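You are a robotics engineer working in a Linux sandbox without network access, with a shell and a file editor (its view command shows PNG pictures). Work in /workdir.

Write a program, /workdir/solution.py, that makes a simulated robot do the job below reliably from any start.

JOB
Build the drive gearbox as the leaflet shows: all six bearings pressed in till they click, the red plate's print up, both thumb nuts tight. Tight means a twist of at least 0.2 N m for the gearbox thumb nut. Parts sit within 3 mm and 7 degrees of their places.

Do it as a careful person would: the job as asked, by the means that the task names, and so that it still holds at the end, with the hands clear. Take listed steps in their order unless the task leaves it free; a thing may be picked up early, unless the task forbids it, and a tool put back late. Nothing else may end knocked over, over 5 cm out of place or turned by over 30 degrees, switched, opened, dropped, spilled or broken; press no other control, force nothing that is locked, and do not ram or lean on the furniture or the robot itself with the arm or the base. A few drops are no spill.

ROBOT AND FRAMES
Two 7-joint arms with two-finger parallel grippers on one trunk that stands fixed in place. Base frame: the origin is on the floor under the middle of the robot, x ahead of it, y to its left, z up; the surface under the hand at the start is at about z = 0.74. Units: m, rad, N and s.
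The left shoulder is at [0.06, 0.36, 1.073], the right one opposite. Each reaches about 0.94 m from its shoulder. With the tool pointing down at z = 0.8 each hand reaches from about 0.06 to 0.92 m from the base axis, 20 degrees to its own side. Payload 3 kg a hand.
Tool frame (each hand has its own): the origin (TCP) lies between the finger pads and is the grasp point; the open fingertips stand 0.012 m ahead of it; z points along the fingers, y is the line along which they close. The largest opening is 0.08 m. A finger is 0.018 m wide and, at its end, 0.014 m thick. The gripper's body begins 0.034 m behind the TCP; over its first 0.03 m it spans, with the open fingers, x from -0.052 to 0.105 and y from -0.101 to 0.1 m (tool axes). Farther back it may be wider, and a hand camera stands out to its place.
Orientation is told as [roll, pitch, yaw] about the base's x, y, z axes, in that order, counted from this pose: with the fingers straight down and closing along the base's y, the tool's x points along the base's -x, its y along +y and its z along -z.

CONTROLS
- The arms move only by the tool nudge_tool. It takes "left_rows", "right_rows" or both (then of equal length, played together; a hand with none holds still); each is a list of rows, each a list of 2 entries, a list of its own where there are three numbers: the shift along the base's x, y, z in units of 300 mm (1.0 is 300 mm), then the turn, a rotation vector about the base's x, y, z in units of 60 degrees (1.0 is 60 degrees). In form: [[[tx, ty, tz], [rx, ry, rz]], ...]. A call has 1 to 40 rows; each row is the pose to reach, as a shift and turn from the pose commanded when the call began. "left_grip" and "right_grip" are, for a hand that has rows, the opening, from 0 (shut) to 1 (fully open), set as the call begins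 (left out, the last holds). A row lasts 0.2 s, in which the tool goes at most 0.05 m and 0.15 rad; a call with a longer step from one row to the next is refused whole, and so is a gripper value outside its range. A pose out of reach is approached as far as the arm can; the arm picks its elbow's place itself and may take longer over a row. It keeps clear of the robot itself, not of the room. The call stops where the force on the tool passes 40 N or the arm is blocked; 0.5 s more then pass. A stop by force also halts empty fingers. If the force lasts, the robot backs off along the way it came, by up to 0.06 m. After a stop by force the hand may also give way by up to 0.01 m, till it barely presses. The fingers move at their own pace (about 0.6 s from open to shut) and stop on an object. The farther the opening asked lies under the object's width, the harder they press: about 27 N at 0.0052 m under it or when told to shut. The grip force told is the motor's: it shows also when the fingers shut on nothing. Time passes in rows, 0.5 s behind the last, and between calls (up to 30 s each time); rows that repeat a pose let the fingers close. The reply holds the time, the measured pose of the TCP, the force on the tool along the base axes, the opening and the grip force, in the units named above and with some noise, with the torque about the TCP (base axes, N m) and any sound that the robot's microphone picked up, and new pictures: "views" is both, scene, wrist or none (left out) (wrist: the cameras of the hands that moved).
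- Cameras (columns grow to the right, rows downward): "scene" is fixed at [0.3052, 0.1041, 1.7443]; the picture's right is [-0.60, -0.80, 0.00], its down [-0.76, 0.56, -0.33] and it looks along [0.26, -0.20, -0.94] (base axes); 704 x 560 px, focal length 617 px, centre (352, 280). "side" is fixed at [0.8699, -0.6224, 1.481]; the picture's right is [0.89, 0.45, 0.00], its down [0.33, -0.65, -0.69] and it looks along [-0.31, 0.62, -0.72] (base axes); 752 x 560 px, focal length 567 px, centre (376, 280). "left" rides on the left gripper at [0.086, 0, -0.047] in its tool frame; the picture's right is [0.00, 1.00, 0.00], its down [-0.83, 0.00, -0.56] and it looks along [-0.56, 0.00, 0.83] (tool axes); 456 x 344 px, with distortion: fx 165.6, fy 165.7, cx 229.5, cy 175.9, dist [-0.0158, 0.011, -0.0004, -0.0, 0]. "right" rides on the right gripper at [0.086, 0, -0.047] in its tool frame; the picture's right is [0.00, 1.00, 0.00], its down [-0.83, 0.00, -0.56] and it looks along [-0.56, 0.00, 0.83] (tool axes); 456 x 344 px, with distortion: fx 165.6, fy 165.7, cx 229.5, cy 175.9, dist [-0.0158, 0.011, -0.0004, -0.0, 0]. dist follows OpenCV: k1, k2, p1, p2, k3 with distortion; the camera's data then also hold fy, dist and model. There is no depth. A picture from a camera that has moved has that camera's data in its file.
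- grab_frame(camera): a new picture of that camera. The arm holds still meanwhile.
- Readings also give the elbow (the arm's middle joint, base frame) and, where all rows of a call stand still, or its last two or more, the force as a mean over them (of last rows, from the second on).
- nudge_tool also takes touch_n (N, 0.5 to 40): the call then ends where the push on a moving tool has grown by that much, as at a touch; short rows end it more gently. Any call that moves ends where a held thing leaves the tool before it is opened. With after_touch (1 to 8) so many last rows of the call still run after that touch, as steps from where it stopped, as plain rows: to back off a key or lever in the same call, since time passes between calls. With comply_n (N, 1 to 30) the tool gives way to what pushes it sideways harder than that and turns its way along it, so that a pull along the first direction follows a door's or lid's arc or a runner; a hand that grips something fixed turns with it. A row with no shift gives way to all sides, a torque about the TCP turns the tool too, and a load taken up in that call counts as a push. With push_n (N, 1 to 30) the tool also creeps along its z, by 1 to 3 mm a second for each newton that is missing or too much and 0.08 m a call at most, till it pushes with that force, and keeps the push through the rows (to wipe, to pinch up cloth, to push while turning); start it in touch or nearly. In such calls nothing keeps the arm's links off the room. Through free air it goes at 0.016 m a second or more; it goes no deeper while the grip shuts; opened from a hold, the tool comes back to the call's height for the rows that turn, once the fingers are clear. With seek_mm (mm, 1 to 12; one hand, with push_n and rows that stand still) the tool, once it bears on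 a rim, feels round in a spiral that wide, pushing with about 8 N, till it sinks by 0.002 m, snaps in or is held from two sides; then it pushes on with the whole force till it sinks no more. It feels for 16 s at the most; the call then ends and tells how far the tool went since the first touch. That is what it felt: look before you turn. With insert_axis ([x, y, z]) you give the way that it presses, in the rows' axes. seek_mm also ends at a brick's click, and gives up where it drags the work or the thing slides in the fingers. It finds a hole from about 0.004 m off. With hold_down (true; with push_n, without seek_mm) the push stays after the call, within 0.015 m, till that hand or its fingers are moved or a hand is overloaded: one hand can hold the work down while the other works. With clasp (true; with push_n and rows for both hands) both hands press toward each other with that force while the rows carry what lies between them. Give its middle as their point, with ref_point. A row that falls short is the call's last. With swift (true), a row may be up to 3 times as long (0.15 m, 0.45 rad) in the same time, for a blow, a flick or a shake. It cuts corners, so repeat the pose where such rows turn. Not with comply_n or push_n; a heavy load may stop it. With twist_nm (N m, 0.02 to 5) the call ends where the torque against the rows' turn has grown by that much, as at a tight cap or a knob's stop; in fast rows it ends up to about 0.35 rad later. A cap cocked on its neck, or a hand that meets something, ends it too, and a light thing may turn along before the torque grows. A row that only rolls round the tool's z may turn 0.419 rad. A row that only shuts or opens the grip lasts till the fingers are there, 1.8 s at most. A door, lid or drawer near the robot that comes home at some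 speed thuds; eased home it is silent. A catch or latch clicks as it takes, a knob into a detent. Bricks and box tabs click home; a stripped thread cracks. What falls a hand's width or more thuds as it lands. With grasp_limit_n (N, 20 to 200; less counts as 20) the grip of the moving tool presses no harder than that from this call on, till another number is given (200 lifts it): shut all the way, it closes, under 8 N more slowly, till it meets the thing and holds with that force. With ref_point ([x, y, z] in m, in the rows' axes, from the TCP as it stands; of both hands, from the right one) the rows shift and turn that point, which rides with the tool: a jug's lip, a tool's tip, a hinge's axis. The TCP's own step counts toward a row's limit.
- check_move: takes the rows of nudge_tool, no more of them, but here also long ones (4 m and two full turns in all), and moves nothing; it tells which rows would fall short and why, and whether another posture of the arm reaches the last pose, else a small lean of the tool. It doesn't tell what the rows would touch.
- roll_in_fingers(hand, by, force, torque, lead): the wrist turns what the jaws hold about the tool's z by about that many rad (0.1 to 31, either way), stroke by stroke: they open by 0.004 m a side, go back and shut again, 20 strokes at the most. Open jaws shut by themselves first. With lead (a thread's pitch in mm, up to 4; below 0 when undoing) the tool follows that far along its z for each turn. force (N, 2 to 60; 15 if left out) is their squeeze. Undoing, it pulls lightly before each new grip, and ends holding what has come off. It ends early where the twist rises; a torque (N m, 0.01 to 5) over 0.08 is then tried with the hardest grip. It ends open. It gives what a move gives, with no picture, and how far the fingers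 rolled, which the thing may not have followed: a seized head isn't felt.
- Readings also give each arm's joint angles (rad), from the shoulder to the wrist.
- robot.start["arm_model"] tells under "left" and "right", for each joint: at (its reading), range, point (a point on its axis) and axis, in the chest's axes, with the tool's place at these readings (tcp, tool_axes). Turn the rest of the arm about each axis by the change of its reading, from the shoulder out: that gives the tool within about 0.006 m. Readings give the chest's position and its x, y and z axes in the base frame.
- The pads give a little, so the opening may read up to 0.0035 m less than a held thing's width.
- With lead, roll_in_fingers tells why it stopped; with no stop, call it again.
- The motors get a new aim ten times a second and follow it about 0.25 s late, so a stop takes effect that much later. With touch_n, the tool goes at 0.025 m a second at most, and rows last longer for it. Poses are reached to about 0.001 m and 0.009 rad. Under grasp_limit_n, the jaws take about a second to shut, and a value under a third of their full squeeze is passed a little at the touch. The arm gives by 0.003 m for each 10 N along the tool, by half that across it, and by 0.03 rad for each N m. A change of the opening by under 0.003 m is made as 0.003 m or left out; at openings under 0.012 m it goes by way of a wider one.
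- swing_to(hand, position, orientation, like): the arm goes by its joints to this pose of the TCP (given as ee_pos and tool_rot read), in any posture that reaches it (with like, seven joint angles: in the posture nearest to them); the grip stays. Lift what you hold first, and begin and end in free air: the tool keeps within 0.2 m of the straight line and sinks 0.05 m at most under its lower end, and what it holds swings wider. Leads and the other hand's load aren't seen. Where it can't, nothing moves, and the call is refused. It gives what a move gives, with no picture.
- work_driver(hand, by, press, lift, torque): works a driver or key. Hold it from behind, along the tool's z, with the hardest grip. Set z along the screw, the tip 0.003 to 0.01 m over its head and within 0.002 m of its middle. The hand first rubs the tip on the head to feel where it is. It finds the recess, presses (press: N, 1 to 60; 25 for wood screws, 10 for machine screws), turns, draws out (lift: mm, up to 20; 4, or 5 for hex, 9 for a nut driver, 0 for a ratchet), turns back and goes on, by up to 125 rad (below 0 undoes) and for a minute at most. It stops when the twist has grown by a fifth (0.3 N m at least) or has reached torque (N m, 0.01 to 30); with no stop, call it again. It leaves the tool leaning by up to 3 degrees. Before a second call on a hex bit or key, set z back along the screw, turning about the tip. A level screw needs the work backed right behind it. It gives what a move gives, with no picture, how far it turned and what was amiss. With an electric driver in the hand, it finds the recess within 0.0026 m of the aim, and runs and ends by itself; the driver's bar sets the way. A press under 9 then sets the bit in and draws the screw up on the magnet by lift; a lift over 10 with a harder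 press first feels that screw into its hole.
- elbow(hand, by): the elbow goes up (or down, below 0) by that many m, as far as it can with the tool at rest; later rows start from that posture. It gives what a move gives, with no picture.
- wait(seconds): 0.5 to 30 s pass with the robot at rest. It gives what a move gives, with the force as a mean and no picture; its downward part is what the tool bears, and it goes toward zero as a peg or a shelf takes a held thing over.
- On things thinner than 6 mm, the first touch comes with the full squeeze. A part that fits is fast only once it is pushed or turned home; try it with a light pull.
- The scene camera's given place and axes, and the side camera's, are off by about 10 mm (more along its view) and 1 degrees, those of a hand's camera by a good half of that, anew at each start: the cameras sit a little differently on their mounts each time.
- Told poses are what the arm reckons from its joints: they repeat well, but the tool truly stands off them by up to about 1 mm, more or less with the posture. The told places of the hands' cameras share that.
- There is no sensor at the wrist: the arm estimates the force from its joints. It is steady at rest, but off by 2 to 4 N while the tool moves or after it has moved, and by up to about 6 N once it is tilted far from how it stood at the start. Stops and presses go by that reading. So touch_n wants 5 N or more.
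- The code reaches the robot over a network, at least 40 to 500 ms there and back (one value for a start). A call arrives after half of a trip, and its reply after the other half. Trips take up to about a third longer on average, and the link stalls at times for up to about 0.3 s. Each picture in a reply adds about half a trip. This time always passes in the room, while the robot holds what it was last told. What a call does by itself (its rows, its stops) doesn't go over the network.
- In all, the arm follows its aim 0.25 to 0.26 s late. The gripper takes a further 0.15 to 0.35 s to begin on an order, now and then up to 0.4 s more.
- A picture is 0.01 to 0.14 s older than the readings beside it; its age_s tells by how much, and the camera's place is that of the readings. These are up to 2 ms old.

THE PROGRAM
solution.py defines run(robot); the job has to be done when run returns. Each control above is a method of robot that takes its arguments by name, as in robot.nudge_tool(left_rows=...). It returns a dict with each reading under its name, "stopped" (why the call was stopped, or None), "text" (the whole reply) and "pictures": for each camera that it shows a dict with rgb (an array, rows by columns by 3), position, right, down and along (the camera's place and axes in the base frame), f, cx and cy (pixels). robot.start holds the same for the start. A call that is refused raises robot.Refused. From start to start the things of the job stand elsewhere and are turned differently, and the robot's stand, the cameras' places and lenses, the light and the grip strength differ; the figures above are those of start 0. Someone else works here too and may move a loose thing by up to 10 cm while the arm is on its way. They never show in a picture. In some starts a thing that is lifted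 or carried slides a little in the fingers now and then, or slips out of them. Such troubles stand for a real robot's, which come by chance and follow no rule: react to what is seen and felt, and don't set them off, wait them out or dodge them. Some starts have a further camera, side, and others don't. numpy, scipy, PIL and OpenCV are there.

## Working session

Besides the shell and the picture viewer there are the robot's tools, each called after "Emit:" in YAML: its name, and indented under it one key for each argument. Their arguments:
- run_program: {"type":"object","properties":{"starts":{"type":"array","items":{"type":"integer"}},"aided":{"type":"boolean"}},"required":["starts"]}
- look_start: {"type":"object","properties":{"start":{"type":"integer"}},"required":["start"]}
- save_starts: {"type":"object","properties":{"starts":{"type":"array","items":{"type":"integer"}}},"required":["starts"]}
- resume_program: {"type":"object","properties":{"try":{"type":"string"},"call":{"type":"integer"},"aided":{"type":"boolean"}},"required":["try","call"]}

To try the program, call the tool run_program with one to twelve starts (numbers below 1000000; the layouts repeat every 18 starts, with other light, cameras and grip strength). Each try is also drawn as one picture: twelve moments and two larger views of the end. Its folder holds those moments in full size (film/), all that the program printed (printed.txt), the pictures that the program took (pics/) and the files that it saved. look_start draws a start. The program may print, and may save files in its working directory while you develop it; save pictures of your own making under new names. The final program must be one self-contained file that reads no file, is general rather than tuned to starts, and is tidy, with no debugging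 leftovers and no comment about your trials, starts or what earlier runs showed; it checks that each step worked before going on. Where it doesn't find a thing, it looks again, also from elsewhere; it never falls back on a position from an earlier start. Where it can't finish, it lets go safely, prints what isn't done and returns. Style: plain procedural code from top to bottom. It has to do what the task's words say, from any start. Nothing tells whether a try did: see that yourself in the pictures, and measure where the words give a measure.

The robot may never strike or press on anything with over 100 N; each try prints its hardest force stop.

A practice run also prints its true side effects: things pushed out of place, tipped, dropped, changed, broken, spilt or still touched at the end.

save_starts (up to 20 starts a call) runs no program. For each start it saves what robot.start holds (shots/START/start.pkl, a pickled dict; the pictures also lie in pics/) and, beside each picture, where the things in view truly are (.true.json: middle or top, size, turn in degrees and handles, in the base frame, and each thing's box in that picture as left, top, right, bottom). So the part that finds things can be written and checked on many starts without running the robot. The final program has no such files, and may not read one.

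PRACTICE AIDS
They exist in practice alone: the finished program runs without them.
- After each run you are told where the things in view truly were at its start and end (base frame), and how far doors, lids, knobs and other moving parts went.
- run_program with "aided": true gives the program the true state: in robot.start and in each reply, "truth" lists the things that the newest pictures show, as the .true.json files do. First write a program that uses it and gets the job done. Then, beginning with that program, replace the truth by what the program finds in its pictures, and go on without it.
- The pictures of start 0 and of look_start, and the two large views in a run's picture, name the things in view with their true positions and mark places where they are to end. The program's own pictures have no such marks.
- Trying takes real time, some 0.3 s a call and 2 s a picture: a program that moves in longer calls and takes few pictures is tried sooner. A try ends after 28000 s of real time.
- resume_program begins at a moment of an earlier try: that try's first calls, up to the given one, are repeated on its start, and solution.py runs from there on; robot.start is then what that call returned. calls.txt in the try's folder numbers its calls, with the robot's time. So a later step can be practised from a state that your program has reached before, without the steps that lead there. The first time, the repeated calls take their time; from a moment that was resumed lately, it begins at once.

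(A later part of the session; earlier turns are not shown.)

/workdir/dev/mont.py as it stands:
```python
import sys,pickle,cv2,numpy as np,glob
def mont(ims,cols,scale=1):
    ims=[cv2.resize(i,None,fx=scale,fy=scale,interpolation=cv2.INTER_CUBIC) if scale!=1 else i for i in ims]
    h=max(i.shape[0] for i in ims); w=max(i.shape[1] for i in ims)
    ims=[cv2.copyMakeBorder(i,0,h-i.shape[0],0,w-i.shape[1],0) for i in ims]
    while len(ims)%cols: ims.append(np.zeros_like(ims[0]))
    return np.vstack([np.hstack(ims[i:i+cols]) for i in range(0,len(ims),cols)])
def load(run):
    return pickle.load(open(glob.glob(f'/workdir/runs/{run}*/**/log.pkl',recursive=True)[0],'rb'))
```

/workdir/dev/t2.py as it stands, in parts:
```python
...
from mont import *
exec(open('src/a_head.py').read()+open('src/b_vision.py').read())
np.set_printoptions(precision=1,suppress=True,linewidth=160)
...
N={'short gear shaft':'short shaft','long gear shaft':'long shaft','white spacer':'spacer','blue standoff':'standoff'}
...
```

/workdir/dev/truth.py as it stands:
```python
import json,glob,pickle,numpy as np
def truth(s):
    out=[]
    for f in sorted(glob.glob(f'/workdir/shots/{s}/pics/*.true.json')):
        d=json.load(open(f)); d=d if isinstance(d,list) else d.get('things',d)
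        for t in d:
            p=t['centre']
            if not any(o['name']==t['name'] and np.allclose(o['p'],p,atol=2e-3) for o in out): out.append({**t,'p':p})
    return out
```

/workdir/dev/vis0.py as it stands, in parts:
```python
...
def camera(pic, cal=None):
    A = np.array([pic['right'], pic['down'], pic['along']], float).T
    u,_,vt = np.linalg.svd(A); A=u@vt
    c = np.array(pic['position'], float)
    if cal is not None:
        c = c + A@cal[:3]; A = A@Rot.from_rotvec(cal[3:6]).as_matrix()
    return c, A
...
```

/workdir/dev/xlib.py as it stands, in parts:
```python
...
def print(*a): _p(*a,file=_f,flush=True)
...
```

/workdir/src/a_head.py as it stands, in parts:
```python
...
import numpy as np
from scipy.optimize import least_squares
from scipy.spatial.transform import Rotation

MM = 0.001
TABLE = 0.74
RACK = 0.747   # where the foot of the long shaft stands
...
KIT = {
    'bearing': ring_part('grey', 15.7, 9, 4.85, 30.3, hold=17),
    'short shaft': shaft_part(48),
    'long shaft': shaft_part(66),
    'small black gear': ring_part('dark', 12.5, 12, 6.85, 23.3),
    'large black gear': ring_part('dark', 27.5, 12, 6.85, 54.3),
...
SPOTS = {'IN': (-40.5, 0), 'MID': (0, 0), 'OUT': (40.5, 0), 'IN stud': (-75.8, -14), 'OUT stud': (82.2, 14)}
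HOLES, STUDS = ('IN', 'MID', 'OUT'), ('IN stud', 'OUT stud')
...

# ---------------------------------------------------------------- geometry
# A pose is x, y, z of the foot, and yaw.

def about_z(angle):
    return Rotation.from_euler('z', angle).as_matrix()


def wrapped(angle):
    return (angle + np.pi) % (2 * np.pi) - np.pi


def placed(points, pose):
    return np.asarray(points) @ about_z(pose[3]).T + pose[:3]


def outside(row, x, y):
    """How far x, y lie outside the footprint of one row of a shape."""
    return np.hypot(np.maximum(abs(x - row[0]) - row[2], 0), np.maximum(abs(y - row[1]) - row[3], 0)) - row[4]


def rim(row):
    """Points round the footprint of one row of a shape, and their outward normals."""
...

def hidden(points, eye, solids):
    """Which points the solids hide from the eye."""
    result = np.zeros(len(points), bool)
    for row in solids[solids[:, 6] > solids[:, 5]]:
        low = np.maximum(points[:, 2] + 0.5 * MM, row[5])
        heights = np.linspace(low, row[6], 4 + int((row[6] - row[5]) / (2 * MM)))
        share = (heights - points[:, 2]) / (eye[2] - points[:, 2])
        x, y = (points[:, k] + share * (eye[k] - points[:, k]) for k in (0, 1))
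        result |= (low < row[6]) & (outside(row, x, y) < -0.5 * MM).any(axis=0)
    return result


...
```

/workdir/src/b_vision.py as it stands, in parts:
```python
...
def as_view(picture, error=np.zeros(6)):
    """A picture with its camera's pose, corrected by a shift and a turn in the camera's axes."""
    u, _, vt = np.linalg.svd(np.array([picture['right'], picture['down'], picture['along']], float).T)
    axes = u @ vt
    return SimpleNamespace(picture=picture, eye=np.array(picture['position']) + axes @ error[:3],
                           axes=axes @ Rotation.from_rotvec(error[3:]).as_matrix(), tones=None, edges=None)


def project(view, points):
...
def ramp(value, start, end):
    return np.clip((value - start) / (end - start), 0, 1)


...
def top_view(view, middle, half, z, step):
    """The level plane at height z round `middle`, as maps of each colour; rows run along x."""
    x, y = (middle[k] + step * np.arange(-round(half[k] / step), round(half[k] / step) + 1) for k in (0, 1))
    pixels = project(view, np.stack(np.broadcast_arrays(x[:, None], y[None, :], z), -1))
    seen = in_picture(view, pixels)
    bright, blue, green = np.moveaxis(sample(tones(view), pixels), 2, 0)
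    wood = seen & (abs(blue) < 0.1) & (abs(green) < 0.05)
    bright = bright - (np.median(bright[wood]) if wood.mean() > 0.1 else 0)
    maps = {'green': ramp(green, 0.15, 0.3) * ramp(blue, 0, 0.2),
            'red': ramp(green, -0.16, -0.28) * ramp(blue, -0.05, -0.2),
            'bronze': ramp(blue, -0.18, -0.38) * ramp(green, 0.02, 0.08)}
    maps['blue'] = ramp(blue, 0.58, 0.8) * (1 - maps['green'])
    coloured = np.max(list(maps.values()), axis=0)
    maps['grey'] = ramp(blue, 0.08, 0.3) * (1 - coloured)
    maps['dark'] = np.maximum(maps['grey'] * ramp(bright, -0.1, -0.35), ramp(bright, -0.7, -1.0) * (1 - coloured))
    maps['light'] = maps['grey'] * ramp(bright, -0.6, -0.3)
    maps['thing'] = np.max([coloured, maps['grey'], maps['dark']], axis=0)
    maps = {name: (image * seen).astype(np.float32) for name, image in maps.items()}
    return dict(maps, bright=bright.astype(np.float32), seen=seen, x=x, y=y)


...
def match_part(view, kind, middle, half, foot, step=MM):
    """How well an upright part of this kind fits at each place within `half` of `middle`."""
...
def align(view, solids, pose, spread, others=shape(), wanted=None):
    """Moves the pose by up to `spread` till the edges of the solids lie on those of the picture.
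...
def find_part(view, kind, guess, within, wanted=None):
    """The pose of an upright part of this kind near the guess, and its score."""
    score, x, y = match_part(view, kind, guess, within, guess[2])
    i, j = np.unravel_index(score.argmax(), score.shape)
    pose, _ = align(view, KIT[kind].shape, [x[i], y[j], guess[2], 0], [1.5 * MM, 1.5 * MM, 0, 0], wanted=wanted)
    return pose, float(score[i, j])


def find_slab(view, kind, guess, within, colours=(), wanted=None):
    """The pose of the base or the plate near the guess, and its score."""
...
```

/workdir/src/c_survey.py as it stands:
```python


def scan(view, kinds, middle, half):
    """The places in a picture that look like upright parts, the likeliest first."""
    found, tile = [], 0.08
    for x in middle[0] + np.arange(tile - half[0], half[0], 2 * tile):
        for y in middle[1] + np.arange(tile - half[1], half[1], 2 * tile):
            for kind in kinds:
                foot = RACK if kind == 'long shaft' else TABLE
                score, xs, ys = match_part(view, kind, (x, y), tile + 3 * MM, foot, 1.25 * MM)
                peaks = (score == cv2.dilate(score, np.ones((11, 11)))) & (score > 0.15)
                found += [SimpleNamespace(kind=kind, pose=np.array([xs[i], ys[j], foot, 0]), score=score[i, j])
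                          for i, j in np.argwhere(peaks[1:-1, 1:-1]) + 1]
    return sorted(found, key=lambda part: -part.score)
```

```bash
cd /workdir; python - <<'EOF'
s=open('src/b_vision.py').read()
s=s.replace("'bronze': ramp(blue, -0.18, -0.38) * ramp(green, 0.02, 0.08)}","'bronze': ramp(blue, -0.08, -0.2) * ramp(green, 0.04, 0.1)}")
s=s.replace("return dict(maps, bright=bright.astype(np.float32), seen=seen, x=x, y=y)","return dict(maps, bright=bright.astype(np.float32), warmth=-blue, seen=seen, x=x, y=y)")
open('src/b_vision.py','w').write(s)
s=open('src/a_head.py').read()
s=s.replace("from scipy.spatial.transform import Rotation","from scipy.spatial import cKDTree\nfrom scipy.spatial.transform import Rotation")
s=s.replace("from scipy.optimize import least_squares","from scipy import ndimage\nfrom scipy.optimize import least_squares")
s=s.replace('''

# ---------------------------------------------------------------- geometry''','''

def step(kind, spot, entry, release, seat):
    """Heights of the part's foot: where it first meets its place, is let go, and ends."""
    return SimpleNamespace(kind=kind, spot=spot, at=np.array([*SPOTS[spot], 0]) * MM,
                           entry=entry * MM, release=release * MM, seat=seat * MM)


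LEAFLET = [
    *[step('bearing', spot, 14, 12, 7.5) for spot in HOLES],
    step('short shaft', 'IN', 16.5, 6, 6),
    step('short shaft', 'MID', 16.5, 6, 6),
    step('long shaft', 'OUT', 16.5, 6, 6),
    step('small black gear', 'IN', 54, 16.5, 16.5),
    step('large black gear', 'MID', 54, 16.5, 16.5),
    step('spacer', 'OUT', 72, 29, 16.5),
    step('spacer', 'IN', 54, 28.5, 28.5),
    step('small bronze gear', 'MID', 54, 28.5, 28.5),
    step('large bronze gear', 'OUT', 72, 30, 30),
    *[step('standoff', spot, 63.3, 14, 14) for spot in STUDS],
    step('plate', 'MID', 63.3, 56, 43.4),
    step('bearing', 'IN', 54, 48, 43),
    step('bearing', 'MID', 54, 48, 43),
    step('bearing', 'OUT', 72, 48, 43),
    *[step('nut', spot, 63.3, 56.5, 49.4) for spot in STUDS],
]
SHOULDER = 42 * MM   # where the hexagon of a seated shaft ends


# ---------------------------------------------------------------- geometry''')
s=s.replace('''def hidden(points''','''def shifted(solids, by):
    return solids + [by[0], by[1], 0, 0, 0, by[2], by[2]]


def tops(solids):
    """Points all over the tops of the solids."""
    points = []
    for row in solids[solids[:, 6] > solids[:, 5]]:
        reach = row[2:4] + row[4]
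        x, y = np.mgrid[-reach[0]:reach[0]:4 * MM, -reach[1]:reach[1]:4 * MM].reshape(2, -1) + row[:2, None]
        xy = np.vstack([np.c_[x, y][outside(row, x, y) < 0], rim(row)[0]])
        points.append(np.c_[xy, np.full(len(xy), row[6])])
    return np.vstack(points)


def hidden(points''')
open('src/a_head.py','w').write(s)
EOF
cat > src/c_motion.py <<'EOF'


# ---------------------------------------------------------------- moving
# A tool pose is x, y, z, yaw (not wrapped), pitch and roll. A positive pitch lifts the camera.

SIDES = {'left': 1, 'right': -1}
FAST, CARRY, NEAR, SLOW = 0.24, 0.16, 0.04, 0.0075   # m/s
TIPS = 12.4 * MM              # from the TCP to the fingertips
WRIST_TURN = (-3.2, 1.6)      # the part of the last joint's range in which the arm keeps its posture


class Setback(Exception):
    """Something went otherwise than planned, and the step has to be begun anew."""


def tool(position, yaw, pitch=0.0):
    return np.array([*position[:3], yaw, pitch, 0.0])


def at_height(pose, z):
    return np.array([*pose[:2], z, *pose[3:]])


def turn_of(pose):
    return Rotation.from_euler('xyz', pose[:2:-1])


def tool_axes(pose):
    return turn_of(pose).as_matrix() * [-1, 1, -1]


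def shoulder_of(hand):
    return np.array([0.06, 0.36 * SIDES[hand], 1.073])


def yaws_at(hand, position, count=19):
    """The yaws that the hand can take at this place, from the least to the greatest."""
    x, y = position[:2] - shoulder_of(hand)[:2]
    return np.sort(np.arctan2(y, x) + SIDES[hand] * np.linspace(*WRIST_TURN, count))


def spare_reach(hand, pose):
    """How much farther the arm could stretch at this pose; below zero it is out of reach."""
    axis = tool_axes(pose)[:, 2]
    flange = pose[:3] - 0.207 * axis - shoulder_of(hand)
    along = flange @ axis
    stretch = np.hypot(along, np.linalg.norm(flange - along * axis) - 0.088)
    return min(0.712 - stretch, SIDES[hand] * pose[1] + 0.34)


def clearance(points, pose, opening):
    """The least distance from the hand to the points, which are the tops of things."""
    jaw = opening / 2 / MM
    boxes = np.array([  # least and greatest x, least and greatest |y|, front z, in the tool's axes
        [-9, 9, jaw, jaw + 14.5, 12.4], [-10, 10, jaw, jaw + 17, -4], [-10, 10, jaw, jaw + 21, -10],
        [-11, 11, jaw, jaw + 27, -19], [-20, 20, -101, 101, -30.5], [-52, 105, -23, 23, -45],
        [-33, 33, -101, 101, -45], [-60, 60, -60, 60, -100]])[:, :, None] * MM
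    near = points[np.hypot(*(points[:, :2] - pose[:2]).T) < 0.17]
    x, y, z = ((near - pose[:3]) @ tool_axes(pose)).T
    gaps = np.array([np.maximum(boxes[:, 0] - x, x - boxes[:, 1]),
                     np.maximum(boxes[:, 2] - abs(y), abs(y) - boxes[:, 3]), z - boxes[:, 4]])
    return (np.linalg.norm(np.maximum(gaps, 0), axis=0) + np.minimum(gaps.max(axis=0), 0)).min(initial=0.1)


def note(job, reply):
    job.read.update(reply)
    job.heard += str(reply.get('heard', ''))


def where(job, hand):
    """The measured pose of the tool."""
    roll, pitch, yaw = job.read[hand + '_tool_rot']
    near = job.aim[hand][3]
    return np.array([*job.read[hand + '_ee_pos'], near + wrapped(yaw - near), pitch, roll])


def move(job, hand, *legs, opening=None, turn_rate=0.7, rest=0, **options):
    """Takes the tool along legs of (pose, speed). Returns whether a touch or a twist ended it."""
    poses = [job.aim[hand]]
    for goal, speed in legs:
        change = goal - poses[-1]
        seconds = max(np.linalg.norm(change[:3]) / speed, np.linalg.norm(change[3:]) / turn_rate)
        poses += list(np.linspace(poses[-1], goal, 2 + int(seconds / 0.2))[1:])
    poses = poses[1:] + poses[-1:] * max(rest, not legs)
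    if opening is not None:
        options[hand + '_grip'] = min(opening / 0.08, 1)
    for first in range(0, len(poses), 40):
        start, some = job.aim[hand], poses[first:first + 40]
        rows = [[((pose - start)[:3] / 0.3).tolist(),
                 ((turn_of(pose) * turn_of(start).inv()).as_rotvec() / (np.pi / 3)).tolist()] for pose in some]
        reply = job.robot.nudge_tool(**{hand + '_rows': rows}, **options)
        note(job, reply)
        short = 'out of reach' in reply['text'] and np.linalg.norm(where(job, hand)[:3] - some[-1][:3]) > 8 * MM
        if not reply['stopped'] and not short:
            job.aim[hand] = some[-1]
            continue
        job.aim[hand] = (start + some[-1]) / 2
        job.aim[hand] = where(job, hand)
        if short or 'left the tool' in reply['stopped'] or not {'touch_n', 'twist_nm'} & set(options):
            raise Setback(reply['stopped'] or 'the arm fell short')
        return True
    return False


def settle(job, hand, goal, speed=NEAR):
    """Goes to a pose and takes out what the joints' friction leaves."""
    move(job, hand, (goal, speed), rest=1)
    for _ in range(3):
        error = goal - where(job, hand)
        if np.hypot(*error[:2]) < 0.3 * MM:
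            return
        move(job, hand, (job.aim[hand] + error * [0.8, 0.8, 0.5, 0.8, 0, 0], NEAR))


def feel_down(job, hand, z):
    """Sinks slowly to z or till something bears the tool; returns the height that it reached."""
    move(job, hand, (at_height(job.aim[hand], z), SLOW), touch_n=7)
    return where(job, hand)[2]


def set_fingers(job, hand, opening):
    """Opens or shuts the fingers, and returns the width at which they stand."""
    move(job, hand, opening=opening, rest=3)
    return job.read[hand + '_grip_width']


def park(job):
    """Takes the hand that is at work out of the way and out of the scene camera's view."""
    hand = job.busy
    if hand:
        here = job.aim[hand]
        if here[2] < 0.97:
            move(job, hand, (at_height(here, max(here[2], 0.85)), CARRY / 2), (at_height(here, 0.98), FAST))
        rest = tool([0.3, 0.53 * SIDES[hand], 1.0], 0)
        try:
            note(job, job.robot.swing_to(hand=hand, position=rest[:3].tolist(), orientation=[0, 0, 0],
                                         like=[-0.6, -0.6, 0, 2.6, 0, 1.1, -0.6]))
            job.aim[hand] = rest
            job.aim[hand] = where(job, hand)
        except job.robot.Refused:
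            move(job, hand, (rest, FAST))
        job.busy = None


def travel(job, hand, goal, opening=None):
    """Goes to a pose over everything that stands between, and no higher than that takes."""
    if job.busy != hand:
        park(job)
    job.busy = hand
    points, start = obstacles(job), job.aim[hand]
    width = max(opening or 0, job.read[hand + '_grip_width'])
    count = 2 + int(max(np.linalg.norm((goal - start)[:2]) / 0.02, abs(goal[3] - start[3]) / 0.2))
    path = np.linspace(start, goal, count)
    tree = cKDTree(points[:, :2])
    for pose in path:
        pose[2] = min(pose[2], goal[2]) if job.held else pose[2]
        if job.held:
            under = placed(job.held.points, held_pose(job, pose))
            around = sum(tree.query_ball_point(under[::3, :2], 15 * MM), [])
            pose[2] += max(points[around, 2].max(initial=TABLE + 6 * MM) + 12 * MM - held_pose(job, pose)[2], 0)
        while clearance(points, pose, width) < 9 * MM:
            pose[2] += 4 * MM
    heights = ndimage.maximum_filter1d(path[:, 2], 3) if job.held else path[:, 2]
    peak = heights.argmax()
    path[:, 2] = np.r_[np.maximum.accumulate(heights[:peak]), np.maximum.accumulate(heights[peak:][::-1])[::-1]]
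    speed = CARRY if job.held else FAST
    legs = [(path[0], speed / 2)] if path[0, 2] > start[2] + MM else []
    corners = np.r_[abs(np.diff(path[:, 2], 2)) > 0.1 * MM, True]
    legs += [(pose, speed) for pose in path[1:][corners]] + [(goal, speed / 2)]
    move(job, hand, *legs, opening=opening)


def hand_view(job, hand):
    """What the hand's camera sees now, with a test for the pixels that the fingers leave free."""
    view = as_view(job.robot.grab_frame(camera=hand)['pictures'][hand], job.errors[hand])
    here = where(job, hand)
    fingers = project(view, here[:3] + tool_axes(here) @ [9 * MM, 0, TIPS])[1]
    view.free = lambda pixels: pixels[:, 1] < fingers - 4
    return view


def held_pose(job, pose):
    """The pose of the held part when the tool is at this pose."""
    return np.r_[placed(job.held.offset[:3], pose), pose[3] + job.held.offset[3]]


def tool_for(offset, pose, pitch):
    """The tool's pose that puts a part, which lies at this offset from the TCP, at this pose."""
    yaw = pose[3] - offset[3]
    return tool(pose[:3] - about_z(yaw) @ offset[:3], yaw, pitch)
EOF
cat > src/d_survey.py <<'EOF'


# ---------------------------------------------------------------- finding the things

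WORK_MIDDLE, WORK_HALF = (0.62, 0.02), (0.36, 0.52)


def built_solids(job, kinds=KIT):
    """The base and those of its parts that are of these kinds, in the base's frame."""
    return np.vstack([KIT['base'].shape] + [shifted(KIT[done.kind].shape, done.at + [0, 0, done.seat])
                                            for done in job.done if done.kind in kinds])


def obstacles(job, without=None):
    """Points on the tops of all that stands on the table."""
    base = [*job.base[:2], TABLE, job.base[3]]
    loose = [placed(tops(KIT[part.kind].shape), part.pose) for part in job.parts if part is not without]
    return np.vstack([job.clutter, placed(tops(built_solids(job)), base), *loose])


def lacking(job, kind):
    """How many parts of this kind are still needed and not in sight or in the hand."""
    have = job.parts + ([job.held] if job.held else [])
    return sum(s.kind == kind for s in LEAFLET[len(job.done):]) - sum(part.kind == kind for part in have)


def scan(view, kinds, middle, half):
    """The places in a picture that look like upright parts of these kinds."""
    found, tile = [], max(0.025, 0.08 * (view.eye[2] - TABLE))
    for x in middle[0] + np.arange(tile - half[0], half[0], 2 * tile):
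        for y in middle[1] + np.arange(tile - half[1], half[1], 2 * tile):
            for kind in kinds:
                foot = RACK if kind == 'long shaft' else TABLE
                score, xs, ys = match_part(view, kind, (x, y), tile + 3 * MM, foot, 1.25 * MM)
                peaks = (score == cv2.dilate(score, np.ones((11, 11)))) & (score > 0.2)
                found += [SimpleNamespace(kind=kind, pose=np.array([xs[i], ys[j], foot, 0]), score=score[i, j])
                          for i, j in np.argwhere(peaks[1:-1, 1:-1]) + 1]
    return found


def covers(kind, pose, points, margin):
    """Which points lie over or near the footprint of a thing."""
    x, y, _ = ((np.asarray(points) - pose[:3]) @ about_z(pose[3])).T
    return np.min([outside(row, x, y) for row in KIT[kind].shape], axis=0) < margin


def adopt(job, candidates):
    """Takes the likeliest candidates for the parts that are lacking."""
    for part in sorted(candidates, key=lambda part: -part.score):
        place, radius = part.pose[:3], KIT[part.kind].radius
        taken = any(covers(other.kind, other.pose, place, radius - 3 * MM) for other in job.parts)
        mistaken = any(kind == part.kind and np.hypot(*(place - pose[:3])[:2]) < 0.012 for kind, pose in job.mistakes)
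        if lacking(job, part.kind) and not (taken or mistaken or covers('base', job.base, place, radius - 3 * MM)):
            job.parts.append(part)


def read_scene(job):
    """Finds the base, the loose parts and all else that stands in the way in the scene picture."""
    view = as_view(job.scene, job.errors['scene'])
    maps = top_view(view, WORK_MIDDLE, np.add(WORK_HALF, 0.1), TABLE, 2.5 * MM)
    cells = np.stack(np.broadcast_arrays(maps['x'][:, None], maps['y'], TABLE), -1)
    labels, _ = ndimage.label(maps['thing'] > 0.4)
    spans = [max(rows.stop - rows.start, columns.stop - columns.start) for rows, columns in ndimage.find_objects(labels)]
    large = np.r_[False, np.array(spans) > 28][labels]
    warmth = ndimage.uniform_filter(maps['warmth'], 3) - ndimage.median_filter(maps['warmth'], (1, 61))
    rack = ndimage.binary_opening(ndimage.binary_closing((warmth > 0.09) & maps['seen'] & ~large, np.ones((3, 3))),
                                  np.ones((15, 7)))

    plated = any(done.kind == 'plate' for done in job.done)
    base, _ = find_slab(view, 'base', [0.55, -0.04, TABLE], 0.33, ('red',) * plated)
    if job.base is None or np.hypot(*(base - job.base)[:2]) > 0.01 or abs(np.sin(base[3] - job.base[3])) > 0.1:
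        job.base, job.base_known = base, False
    job.parts = []
    if lacking(job, 'plate'):
        plate, score = find_slab(view, 'plate', [0.62, -0.04, STAND], 0.3)
        job.parts += [SimpleNamespace(kind='plate', pose=plate, score=score)] * (score > 0.5)
    kinds = [kind for kind in KIT if kind != 'plate' and lacking(job, kind)]
    candidates = scan(view, kinds, WORK_MIDDLE, WORK_HALF)
    beside_large = ndimage.uniform_filter(large.astype(float), 9)
    for part in candidates:
        cell = tuple(np.round((part.pose[:2] - cells[0, 0, :2]) / (2.5 * MM)).astype(int))
        part.score -= 0.3 * min(5 * beside_large[cell], 1) * (part.score < 0.8)
        if 'shaft' in part.kind and rack[cell] != (part.kind == 'long shaft'):
            part.score -= 0.3
    adopt(job, candidates)

    # A large thing is taken to rise behind its near edge as steeply as the leaflet does.
    run = np.zeros(large.shape)
    for row in range(1, len(run)):
        run[row] = (run[row - 1] + 2.5 * MM) * large[row]
    height = np.where(large, np.minimum(0.025 + 1.73 * run, 0.2), 0.029 * rack)
    for thing in [SimpleNamespace(kind='base', pose=job.base), *job.parts]:
        if 'shaft' not in thing.kind:
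            seen_at = cells + (view.eye - cells) * min(KIT[thing.kind].height, 0.03) / (view.eye[2] - TABLE)
            margin = {'base': 0.022, 'plate': 0.012}.get(thing.kind, 0.004)
            own = covers(thing.kind, thing.pose, seen_at.reshape(-1, 3), margin).reshape(height.shape)
            height[own] = np.minimum(height[own], (thing.pose[2] - TABLE - MM) * (thing.kind == 'plate'))
    cells[..., 2] += height
    job.clutter = cells[::2, ::2][(height > 0)[::2, ::2] | ~maps['seen'][::2, ::2]]


def survey(job):
    park(job)
    job.scene = job.robot.grab_frame(camera='scene')['pictures']['scene']
    read_scene(job)


def camera_error(sightings, point, spread):
    """The camera's error and the point's x, y that best explain the (picture, pixel) sightings."""
    def misses(guess):
        seen = [project(as_view(picture, guess[:6]), [*guess[6:], point[2]]) - pixel for picture, pixel in sightings]
        return np.r_[np.concatenate(seen) / 0.15, guess[:6] / spread]
    fit = least_squares(misses, np.r_[np.zeros(6), point[:2]], x_scale=0.01)
    return fit.x[:6], np.array([*fit.x[6:], point[2]]), abs(fit.fun[:-6]).max() * 0.15


def calibrate(job, hand):
    """Learns how the hand's camera sits, by looking at one bearing from several sides."""
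    def awkwardness(part):
        pose = tool([*part.pose[:2], 0.83], 0)
        others = obstacles(job, part)
        distance = np.hypot(*(others[:, :2] - pose[:2]).T)
        return (max(0.08 - spare_reach(hand, pose), 0) * 100 + (distance[others[:, 2] > 0.82].min(initial=1) < 0.19) * 5
                + max(0.04 - distance.min(), 0) * 100 + (part.kind != 'bearing') * 2 - 5 * part.score
                - spare_reach(hand, pose))

    part = min((part for part in job.parts if part.kind in ('bearing', 'spacer', 'nut')), key=awkwardness)
    lift = np.array([0, 0, KIT[part.kind].height])
    spread = np.array([0.006, 0.006, 0.012, 0.012, 0.012, 0.012])
    top, sightings, middle = part.pose[:3] + lift, [], part.pose[:3]
    yaws = yaws_at(hand, top, 25)[::-SIDES[hand]]
    job.errors[hand] = np.zeros(6)
    for turn, ahead, aside, z in ((5, 0, 0, 0.92), (4, 0.04, 0, 0.83), (8, 0, 0.07, 0.83), (8, 0, -0.07, 0.83),
                                  (8, 0, 0, 0.83), (15, 0, 0, 0.83), (21, 0, 0, 0.83)):
        travel(job, hand, tool(placed([ahead, aside, 0], [*top[:2], z, yaws[turn]]), yaws[turn]), opening=0.06)
        view = hand_view(job, hand)
        pose, score = find_part(view, part.kind, top - lift, 0.012 if sightings else 0.03)
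        if score < 0.5:
            raise Setback(f'no {part.kind} where the scene camera saw one')
        sightings.append((view.picture, project(view, pose[:3] + lift)))
        job.errors[hand], top, worst = camera_error(sightings, top, spread)
    if worst > 0.9:
        raise Setback(f"the views of the {hand} hand's camera disagree")
    job.landmarks.append((project(as_view(job.scene, job.errors['scene']), middle + lift), top))
    job.calibrated.add(hand)


def fit_base(job, view, spread=7 * MM):
    """Measures the base anew in a hand's picture; returns whether it was there."""
    hiding = built_solids(job)
    if job.held:
        pose = held_pose(job, where(job, job.busy))
        inside = (pose[:3] - job.base[:3]) @ about_z(job.base[3])
        hiding = np.vstack([hiding, shifted(KIT[job.held.kind].shape, inside)])
    hiding = hiding + [0, 0, 0, 0, 0.4 * MM, 0, 0]
    crisp = built_solids(job, ('bearing', 'plate'))
    pose, _ = align(view, crisp, [*job.base[:2], TABLE, job.base[3]], [spread, spread, 0, spread / 0.15], hiding, view.free)
    pose, contrast = align(view, crisp, pose, [1.5 * MM, 1.5 * MM, 2 * MM, 0.01], hiding, view.free)
    if contrast > 0.1:
        job.base = pose
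    return contrast > 0.1


def find_base(job):
    """Looks at the whole base from near by, to learn its place and which end is which."""
    hand = max(job.calibrated, key=lambda hand: spare_reach(hand, tool(job.base, 0)) + 0.1 * (hand == job.busy))
    yaw = min(yaws_at(hand, job.base), key=lambda yaw: abs(np.cos(yaw - job.base[3])) + 0.1 * abs(yaw))
    travel(job, hand, tool(placed([0.02, 0, 0.13], [*job.base[:3], yaw]), yaw))
    view = hand_view(job, hand)
    plated = any(done.kind == 'plate' for done in job.done)
    pose, score = find_slab(view, 'base', [*job.base[:2], TABLE], 0.03, ('red',) * plated, view.free)
    if job.done:
        pose[3] = job.base[3] + wrapped(2 * (pose[3] - job.base[3])) / 2
    job.base = pose
    job.base_known = score > 0.4 and fit_base(job, view)
    if not job.base_known:
        raise Setback('no base where the scene camera saw it')


def get_bearings(job):
    """Calibrates the hands' cameras, and corrects the scene camera by what they measure."""
    for hand in SIDES:
        if hand not in job.calibrated:
            calibrate(job, hand)
    scene, rough = as_view(job.scene, job.errors['scene']), job.base
    find_base(job)
    ends = np.array([[-0.0877, 0, 0.014], [0.0923, 0, 0.014]])
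    seen = project(scene, placed(ends[::1 if np.cos(rough[3] - job.base[3]) > 0 else -1], rough))
    pixels, points = map(np.array, zip(*job.landmarks, *zip(seen, placed(ends, job.base))))
    job.errors['scene'] = least_squares(
        lambda error: np.r_[(project(as_view(job.scene, error), points) - pixels).ravel(), error / 0.015],
        np.zeros(6), x_scale=0.01, loss='soft_l1').x
    read_scene(job)
EOF
sed -i 's/^RACK = 0.747 .*/RACK, STAND = 0.747, 0.754   # the heights at which the long shaft and the plate are laid out/' src/a_head.py; rm src/c_survey.py
cat > dev/t7.py <<'EOF'
import sys,time,glob; sys.path.insert(0,'/workdir/dev')
from t2 import *
from truth import truth
for f in ('c_motion','d_survey'): exec(open(f'src/{f}.py').read())
N['gearbox bearing']='bearing'; N['front plate']='plate'
def scene(pic,T,name,ims):
    job=SimpleNamespace(scene=pic,errors={'scene':np.zeros(6)},done=[],base=None,held=None,mistakes=[]); t=time.time()
    read_scene(job); out=[]
    for p in job.parts:
        tt=[t['centre'][:2] for t in T if N.get(t['name'],t['name'])==p.kind]
        ok=any(np.linalg.norm(p.pose[:2]-x)<0.028 for x in tt) or p.kind in('nut','bearing')
        if not ok or p.score<0.7: out.append('%s %.2f%s'%(p.kind,p.score,'' if ok else ' WRONG'))
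    b=[t for t in T if t['name']=='gearbox base'][0]; p=[t for t in T if t['name']=='front plate'][0]
    print(name,len(job.parts),'base',(job.base[:2]-b['centre'][:2])*1000,round(np.degrees(wrapped(job.base[3]-np.radians(b['yaw'])))),'plate',round(np.degrees(wrapped(job.parts[0].pose[3]-np.radians(p['yaw'])))),out,round(time.time()-t,1))
    im=np.zeros((230,310,3),np.uint8)
    for q in sorted(obstacles(job),key=lambda q:q[2]):
        i,j=int((1.08-q[0])/0.004),int((0.64-q[1])/0.004)
        if 0<=i<229 and 0<=j<309: im[i:i+2,j:j+2]=cv2.applyColorMap(np.uint8([[min(255,(q[2]-TABLE)*2500)]]),cv2.COLORMAP_JET)[0,0]
    ims.append(im); return job
if __name__=='__main__':
    ims=[]
    for s in (9,19,22,30):
        l=load('013_start%d'%s)[0]; scene(l['pic'],l['truth'],s,ims)
    cv2.imwrite('v/t7.png',mont(ims,2,2.5))
EOF
python dev/t7.py
```

```text
9 20 base [-3.6 20.4] 0 plate 0 ['short shaft 0.65', 'long shaft 0.41'] 7.4
19 20 base [ -4.1 -10.3] 0 plate 0 ['short shaft 0.64', 'long shaft 0.58'] 7.6
22 20 base [-10.  -2.] 0 plate 0 ['small black gear 0.63', 'long shaft 0.45'] 7.2
30 20 base [-1.8  2.2] 1 plate 1 ['short shaft 0.53', 'short shaft 0.51', 'long shaft 0.47'] 6.3
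```

View /workdir/v/t7.png

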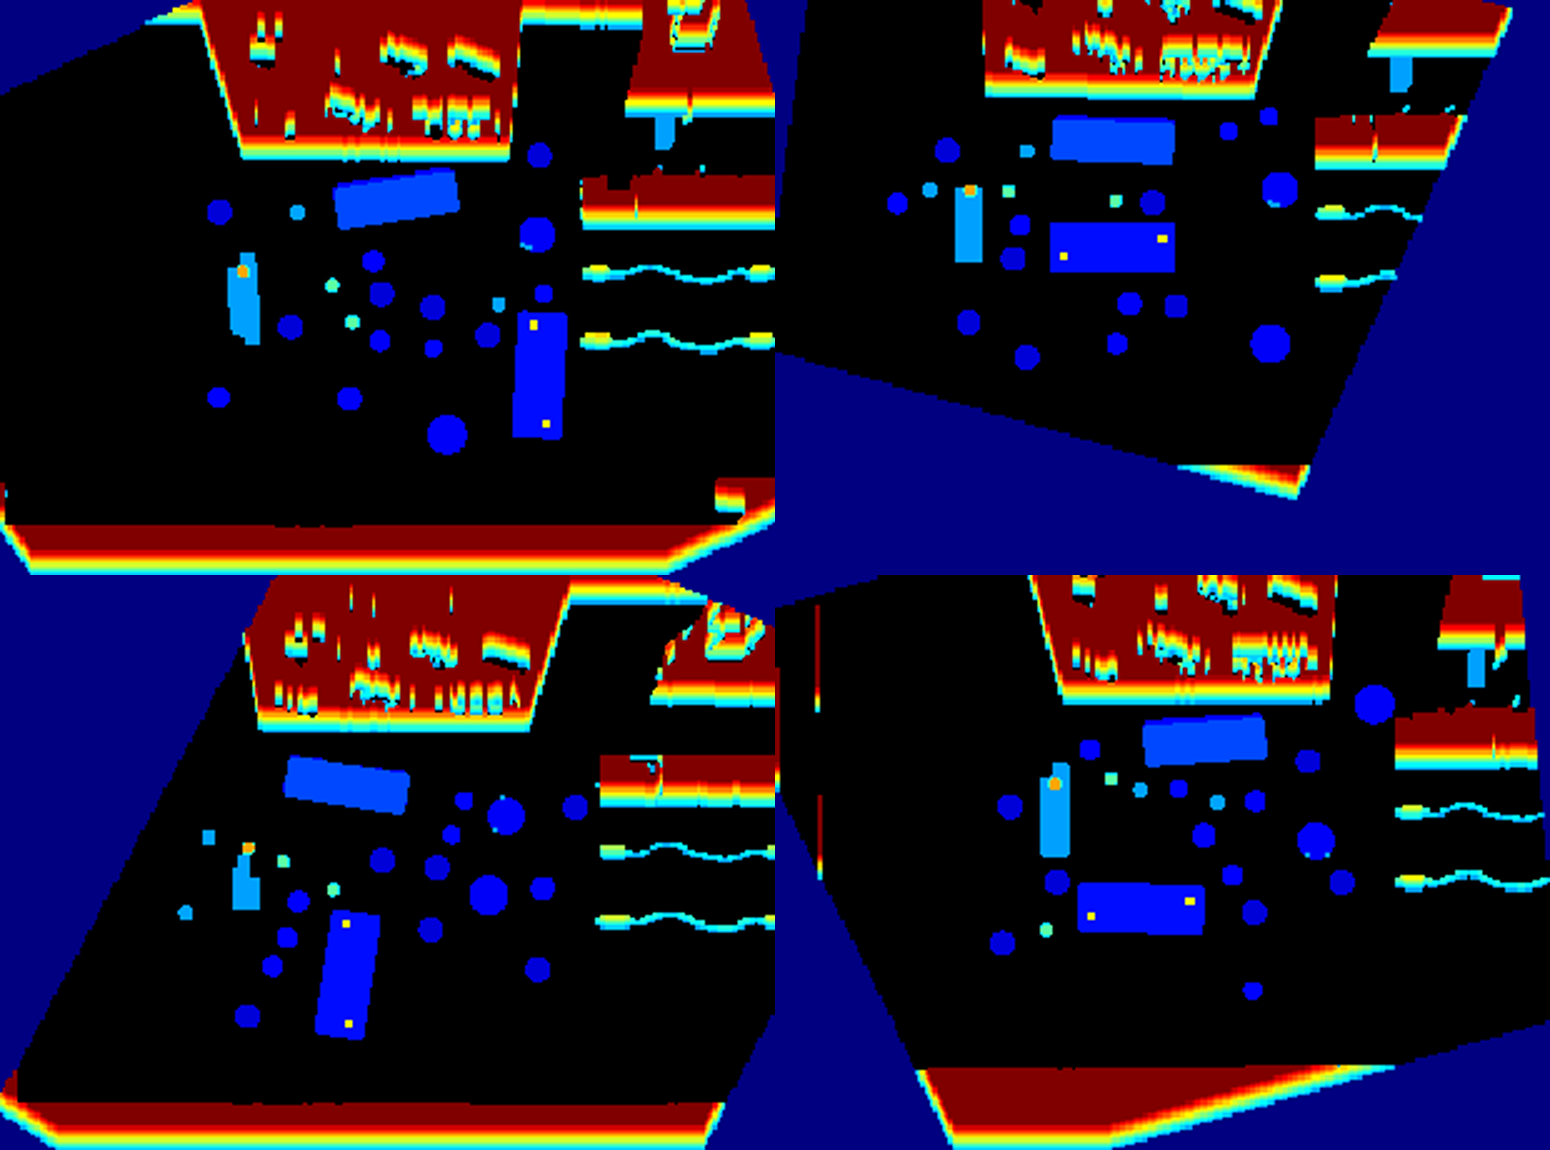

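```bash
cd /workdir; python - <<'EOF'
s=open('src/d_survey.py').read()
old=s[s.index("    warmth = ndimage.uniform_filter(maps"):s.index("    plated = any(done.kind == 'plate' for done in job.done)\n    base, _")]
new='''    warmth = ndimage.median_filter(maps['warmth'], (7, 5)) - ndimage.median_filter(maps['warmth'], (1, 61))
    rack = ndimage.binary_opening((warmth > 0.06) & maps['seen'] & ~large & (maps['bronze'] < 0.5), np.ones((5, 7)))
    rack = ndimage.binary_opening(ndimage.binary_closing(rack, np.ones((13, 1))), np.ones((25, 3)))

'''
s=s.replace(old,new)
s=s.replace('''        if 'shaft' in part.kind and rack[cell] != (part.kind == 'long shaft'):
            part.score -= 0.3
''','''        part.score -= 0.25 * {'short shaft': rack[cell], 'long shaft': not beside_rack[cell]}.get(part.kind, 0)
''')
s=s.replace('''    for part in candidates:
        cell''','''    beside_rack = ndimage.binary_dilation(rack, iterations=9)
    for part in candidates:
        cell''')
s=s.replace('''    run = np.zeros(large.shape)
    for row in range(1, len(run)):
        run[row] = (run[row - 1] + 2.5 * MM) * large[row]
    height = np.where(large, np.minimum(0.025 + 1.73 * run, 0.2), 0.029 * rack)
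''','''    run, whole = np.zeros(large.shape), ndimage.binary_closing(large, np.ones((3, 3))) | large
    for row in range(1, len(run)):
        run[row] = (run[row - 1] + 2.5 * MM) * whole[row]
    height = np.where(whole, np.minimum(0.025 + 1.73 * run, 0.2), 0.029 * rack)
    height[whole & (cells[..., 0] < 0.34)] = MM
''')
open('src/d_survey.py','w').write(s)
EOF
cat > dev/t10.py <<'EOF'
from t7 import *
ims=[]
for s in eval(sys.argv[1]):
    d=pickle.load(open(f'shots/{s}/start.pkl','rb')); scene(d['pictures']['scene'],truth(s),s,ims)
cv2.imwrite(f'v/t10_{sys.argv[2]}.png',mont(ims,6,1))
EOF
export OMP_NUM_THREADS=1; (python dev/t10.py "range(18)" a > /tmp/a.txt &  python dev/t10.py "range(100,118)" b > /tmp/b.txt; wait); sleep 5; cut -c1-200 /tmp/a.txt /tmp/b.txt
```

```text
Still running in the background as job /tmp/bash_jobs.1000/80f641be47c2 (pid 3235).
```

```bash
sleep 30; cut -c1-200 /tmp/a.txt /tmp/b.txt; ps aux | grep t10 | head
```

```text
agent     3263  0.0  0.0   4320  2656 ?        S    11:08   0:00 grep t10
```

```bash
cd /workdir; pkill -f t10.py; OMP_NUM_THREADS=1 timeout 200 python -m cProfile -s cumtime dev/t10.py "range(1)" a | head -32 | cut -c1-150
```

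```text
0 20 base [-9.3 11.3] 0 plate -1 ['short shaft 0.59 WRONG', 'long shaft 0.33 WRONG', 'bearing 0.24'] 7.6
         1079262 function calls (1061477 primitive calls) in 83.410 seconds

   Ordered by: cumulative time

   ncalls  tottime  percall  cumtime  percall filename:lineno(function)
    533/1    0.027    0.000   83.415   83.415 {built-in method builtins.exec}
        1    0.001    0.001   83.415   83.415 t10.py:1(<module>)
        1    0.991    0.991   82.171   82.171 t7.py:6(scene)
    30311   73.465    0.002   73.465    0.002 {applyColorMap}
        1    0.084    0.084    7.632    7.632 <string>:57(read_scene)
        1    0.034    0.034    4.125    4.125 <string>:27(scan)
      240    0.268    0.001    4.033    0.017 <string>:257(match_part)
     1104    0.031    0.000    3.905    0.004 <string>:253(mean_over)
     1104    3.834    0.003    3.834    0.003 {filter2D}
       72    0.007    0.000    3.120    0.043 __init__.py:1(<module>)
        2    0.054    0.027    2.096    1.048 <string>:360(find_slab)
      243    0.173    0.001    1.558    0.006 <string>:232(top_view)
    651/1    0.007    0.000    1.211    1.211 <frozen importlib._bootstrap>:1349(_find_and_load)
    649/1    0.005    0.000    1.211    1.211 <frozen importlib._bootstrap>:1304(_find_and_load_unlocked)
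    622/1    0.004    0.000    1.210    1.210 <frozen importlib._bootstrap>:911(_load_unlocked)
    509/1    0.003    0.000    1.210    1.210 <frozen importlib._bootstrap_external>:1017(exec_module)
   1535/3    0.004    0.000    1.210    0.403 <frozen importlib._bootstrap>:480(_call_with_frames_removed)
        1    0.000    0.000    1.209    1.209 t7.py:1(<module>)
        1    0.000    0.000    1.196    1.196 t2.py:1(<module>)
     8405    0.174    0.000    0.893    0.000 <string>:41(covers)
  526/179    0.002    0.000    0.869    0.005 <frozen importlib._bootstrap>:1398(_handle_fromlist)
   511/81    0.001    0.000    0.778    0.010 {built-in method builtins.__import__}
    28/25    0.000    0.000    0.707    0.028 __init__.py:71(import_module)
    28/25    0.000    0.000    0.707    0.028 <frozen importlib._bootstrap>:1383(_gcd_import)
8621/6609    0.006    0.000    0.662    0.000 {built-in method builtins.hasattr}
      6/3    0.000    0.000    0.657    0.219 __init__.py:129(__getattr__)
```

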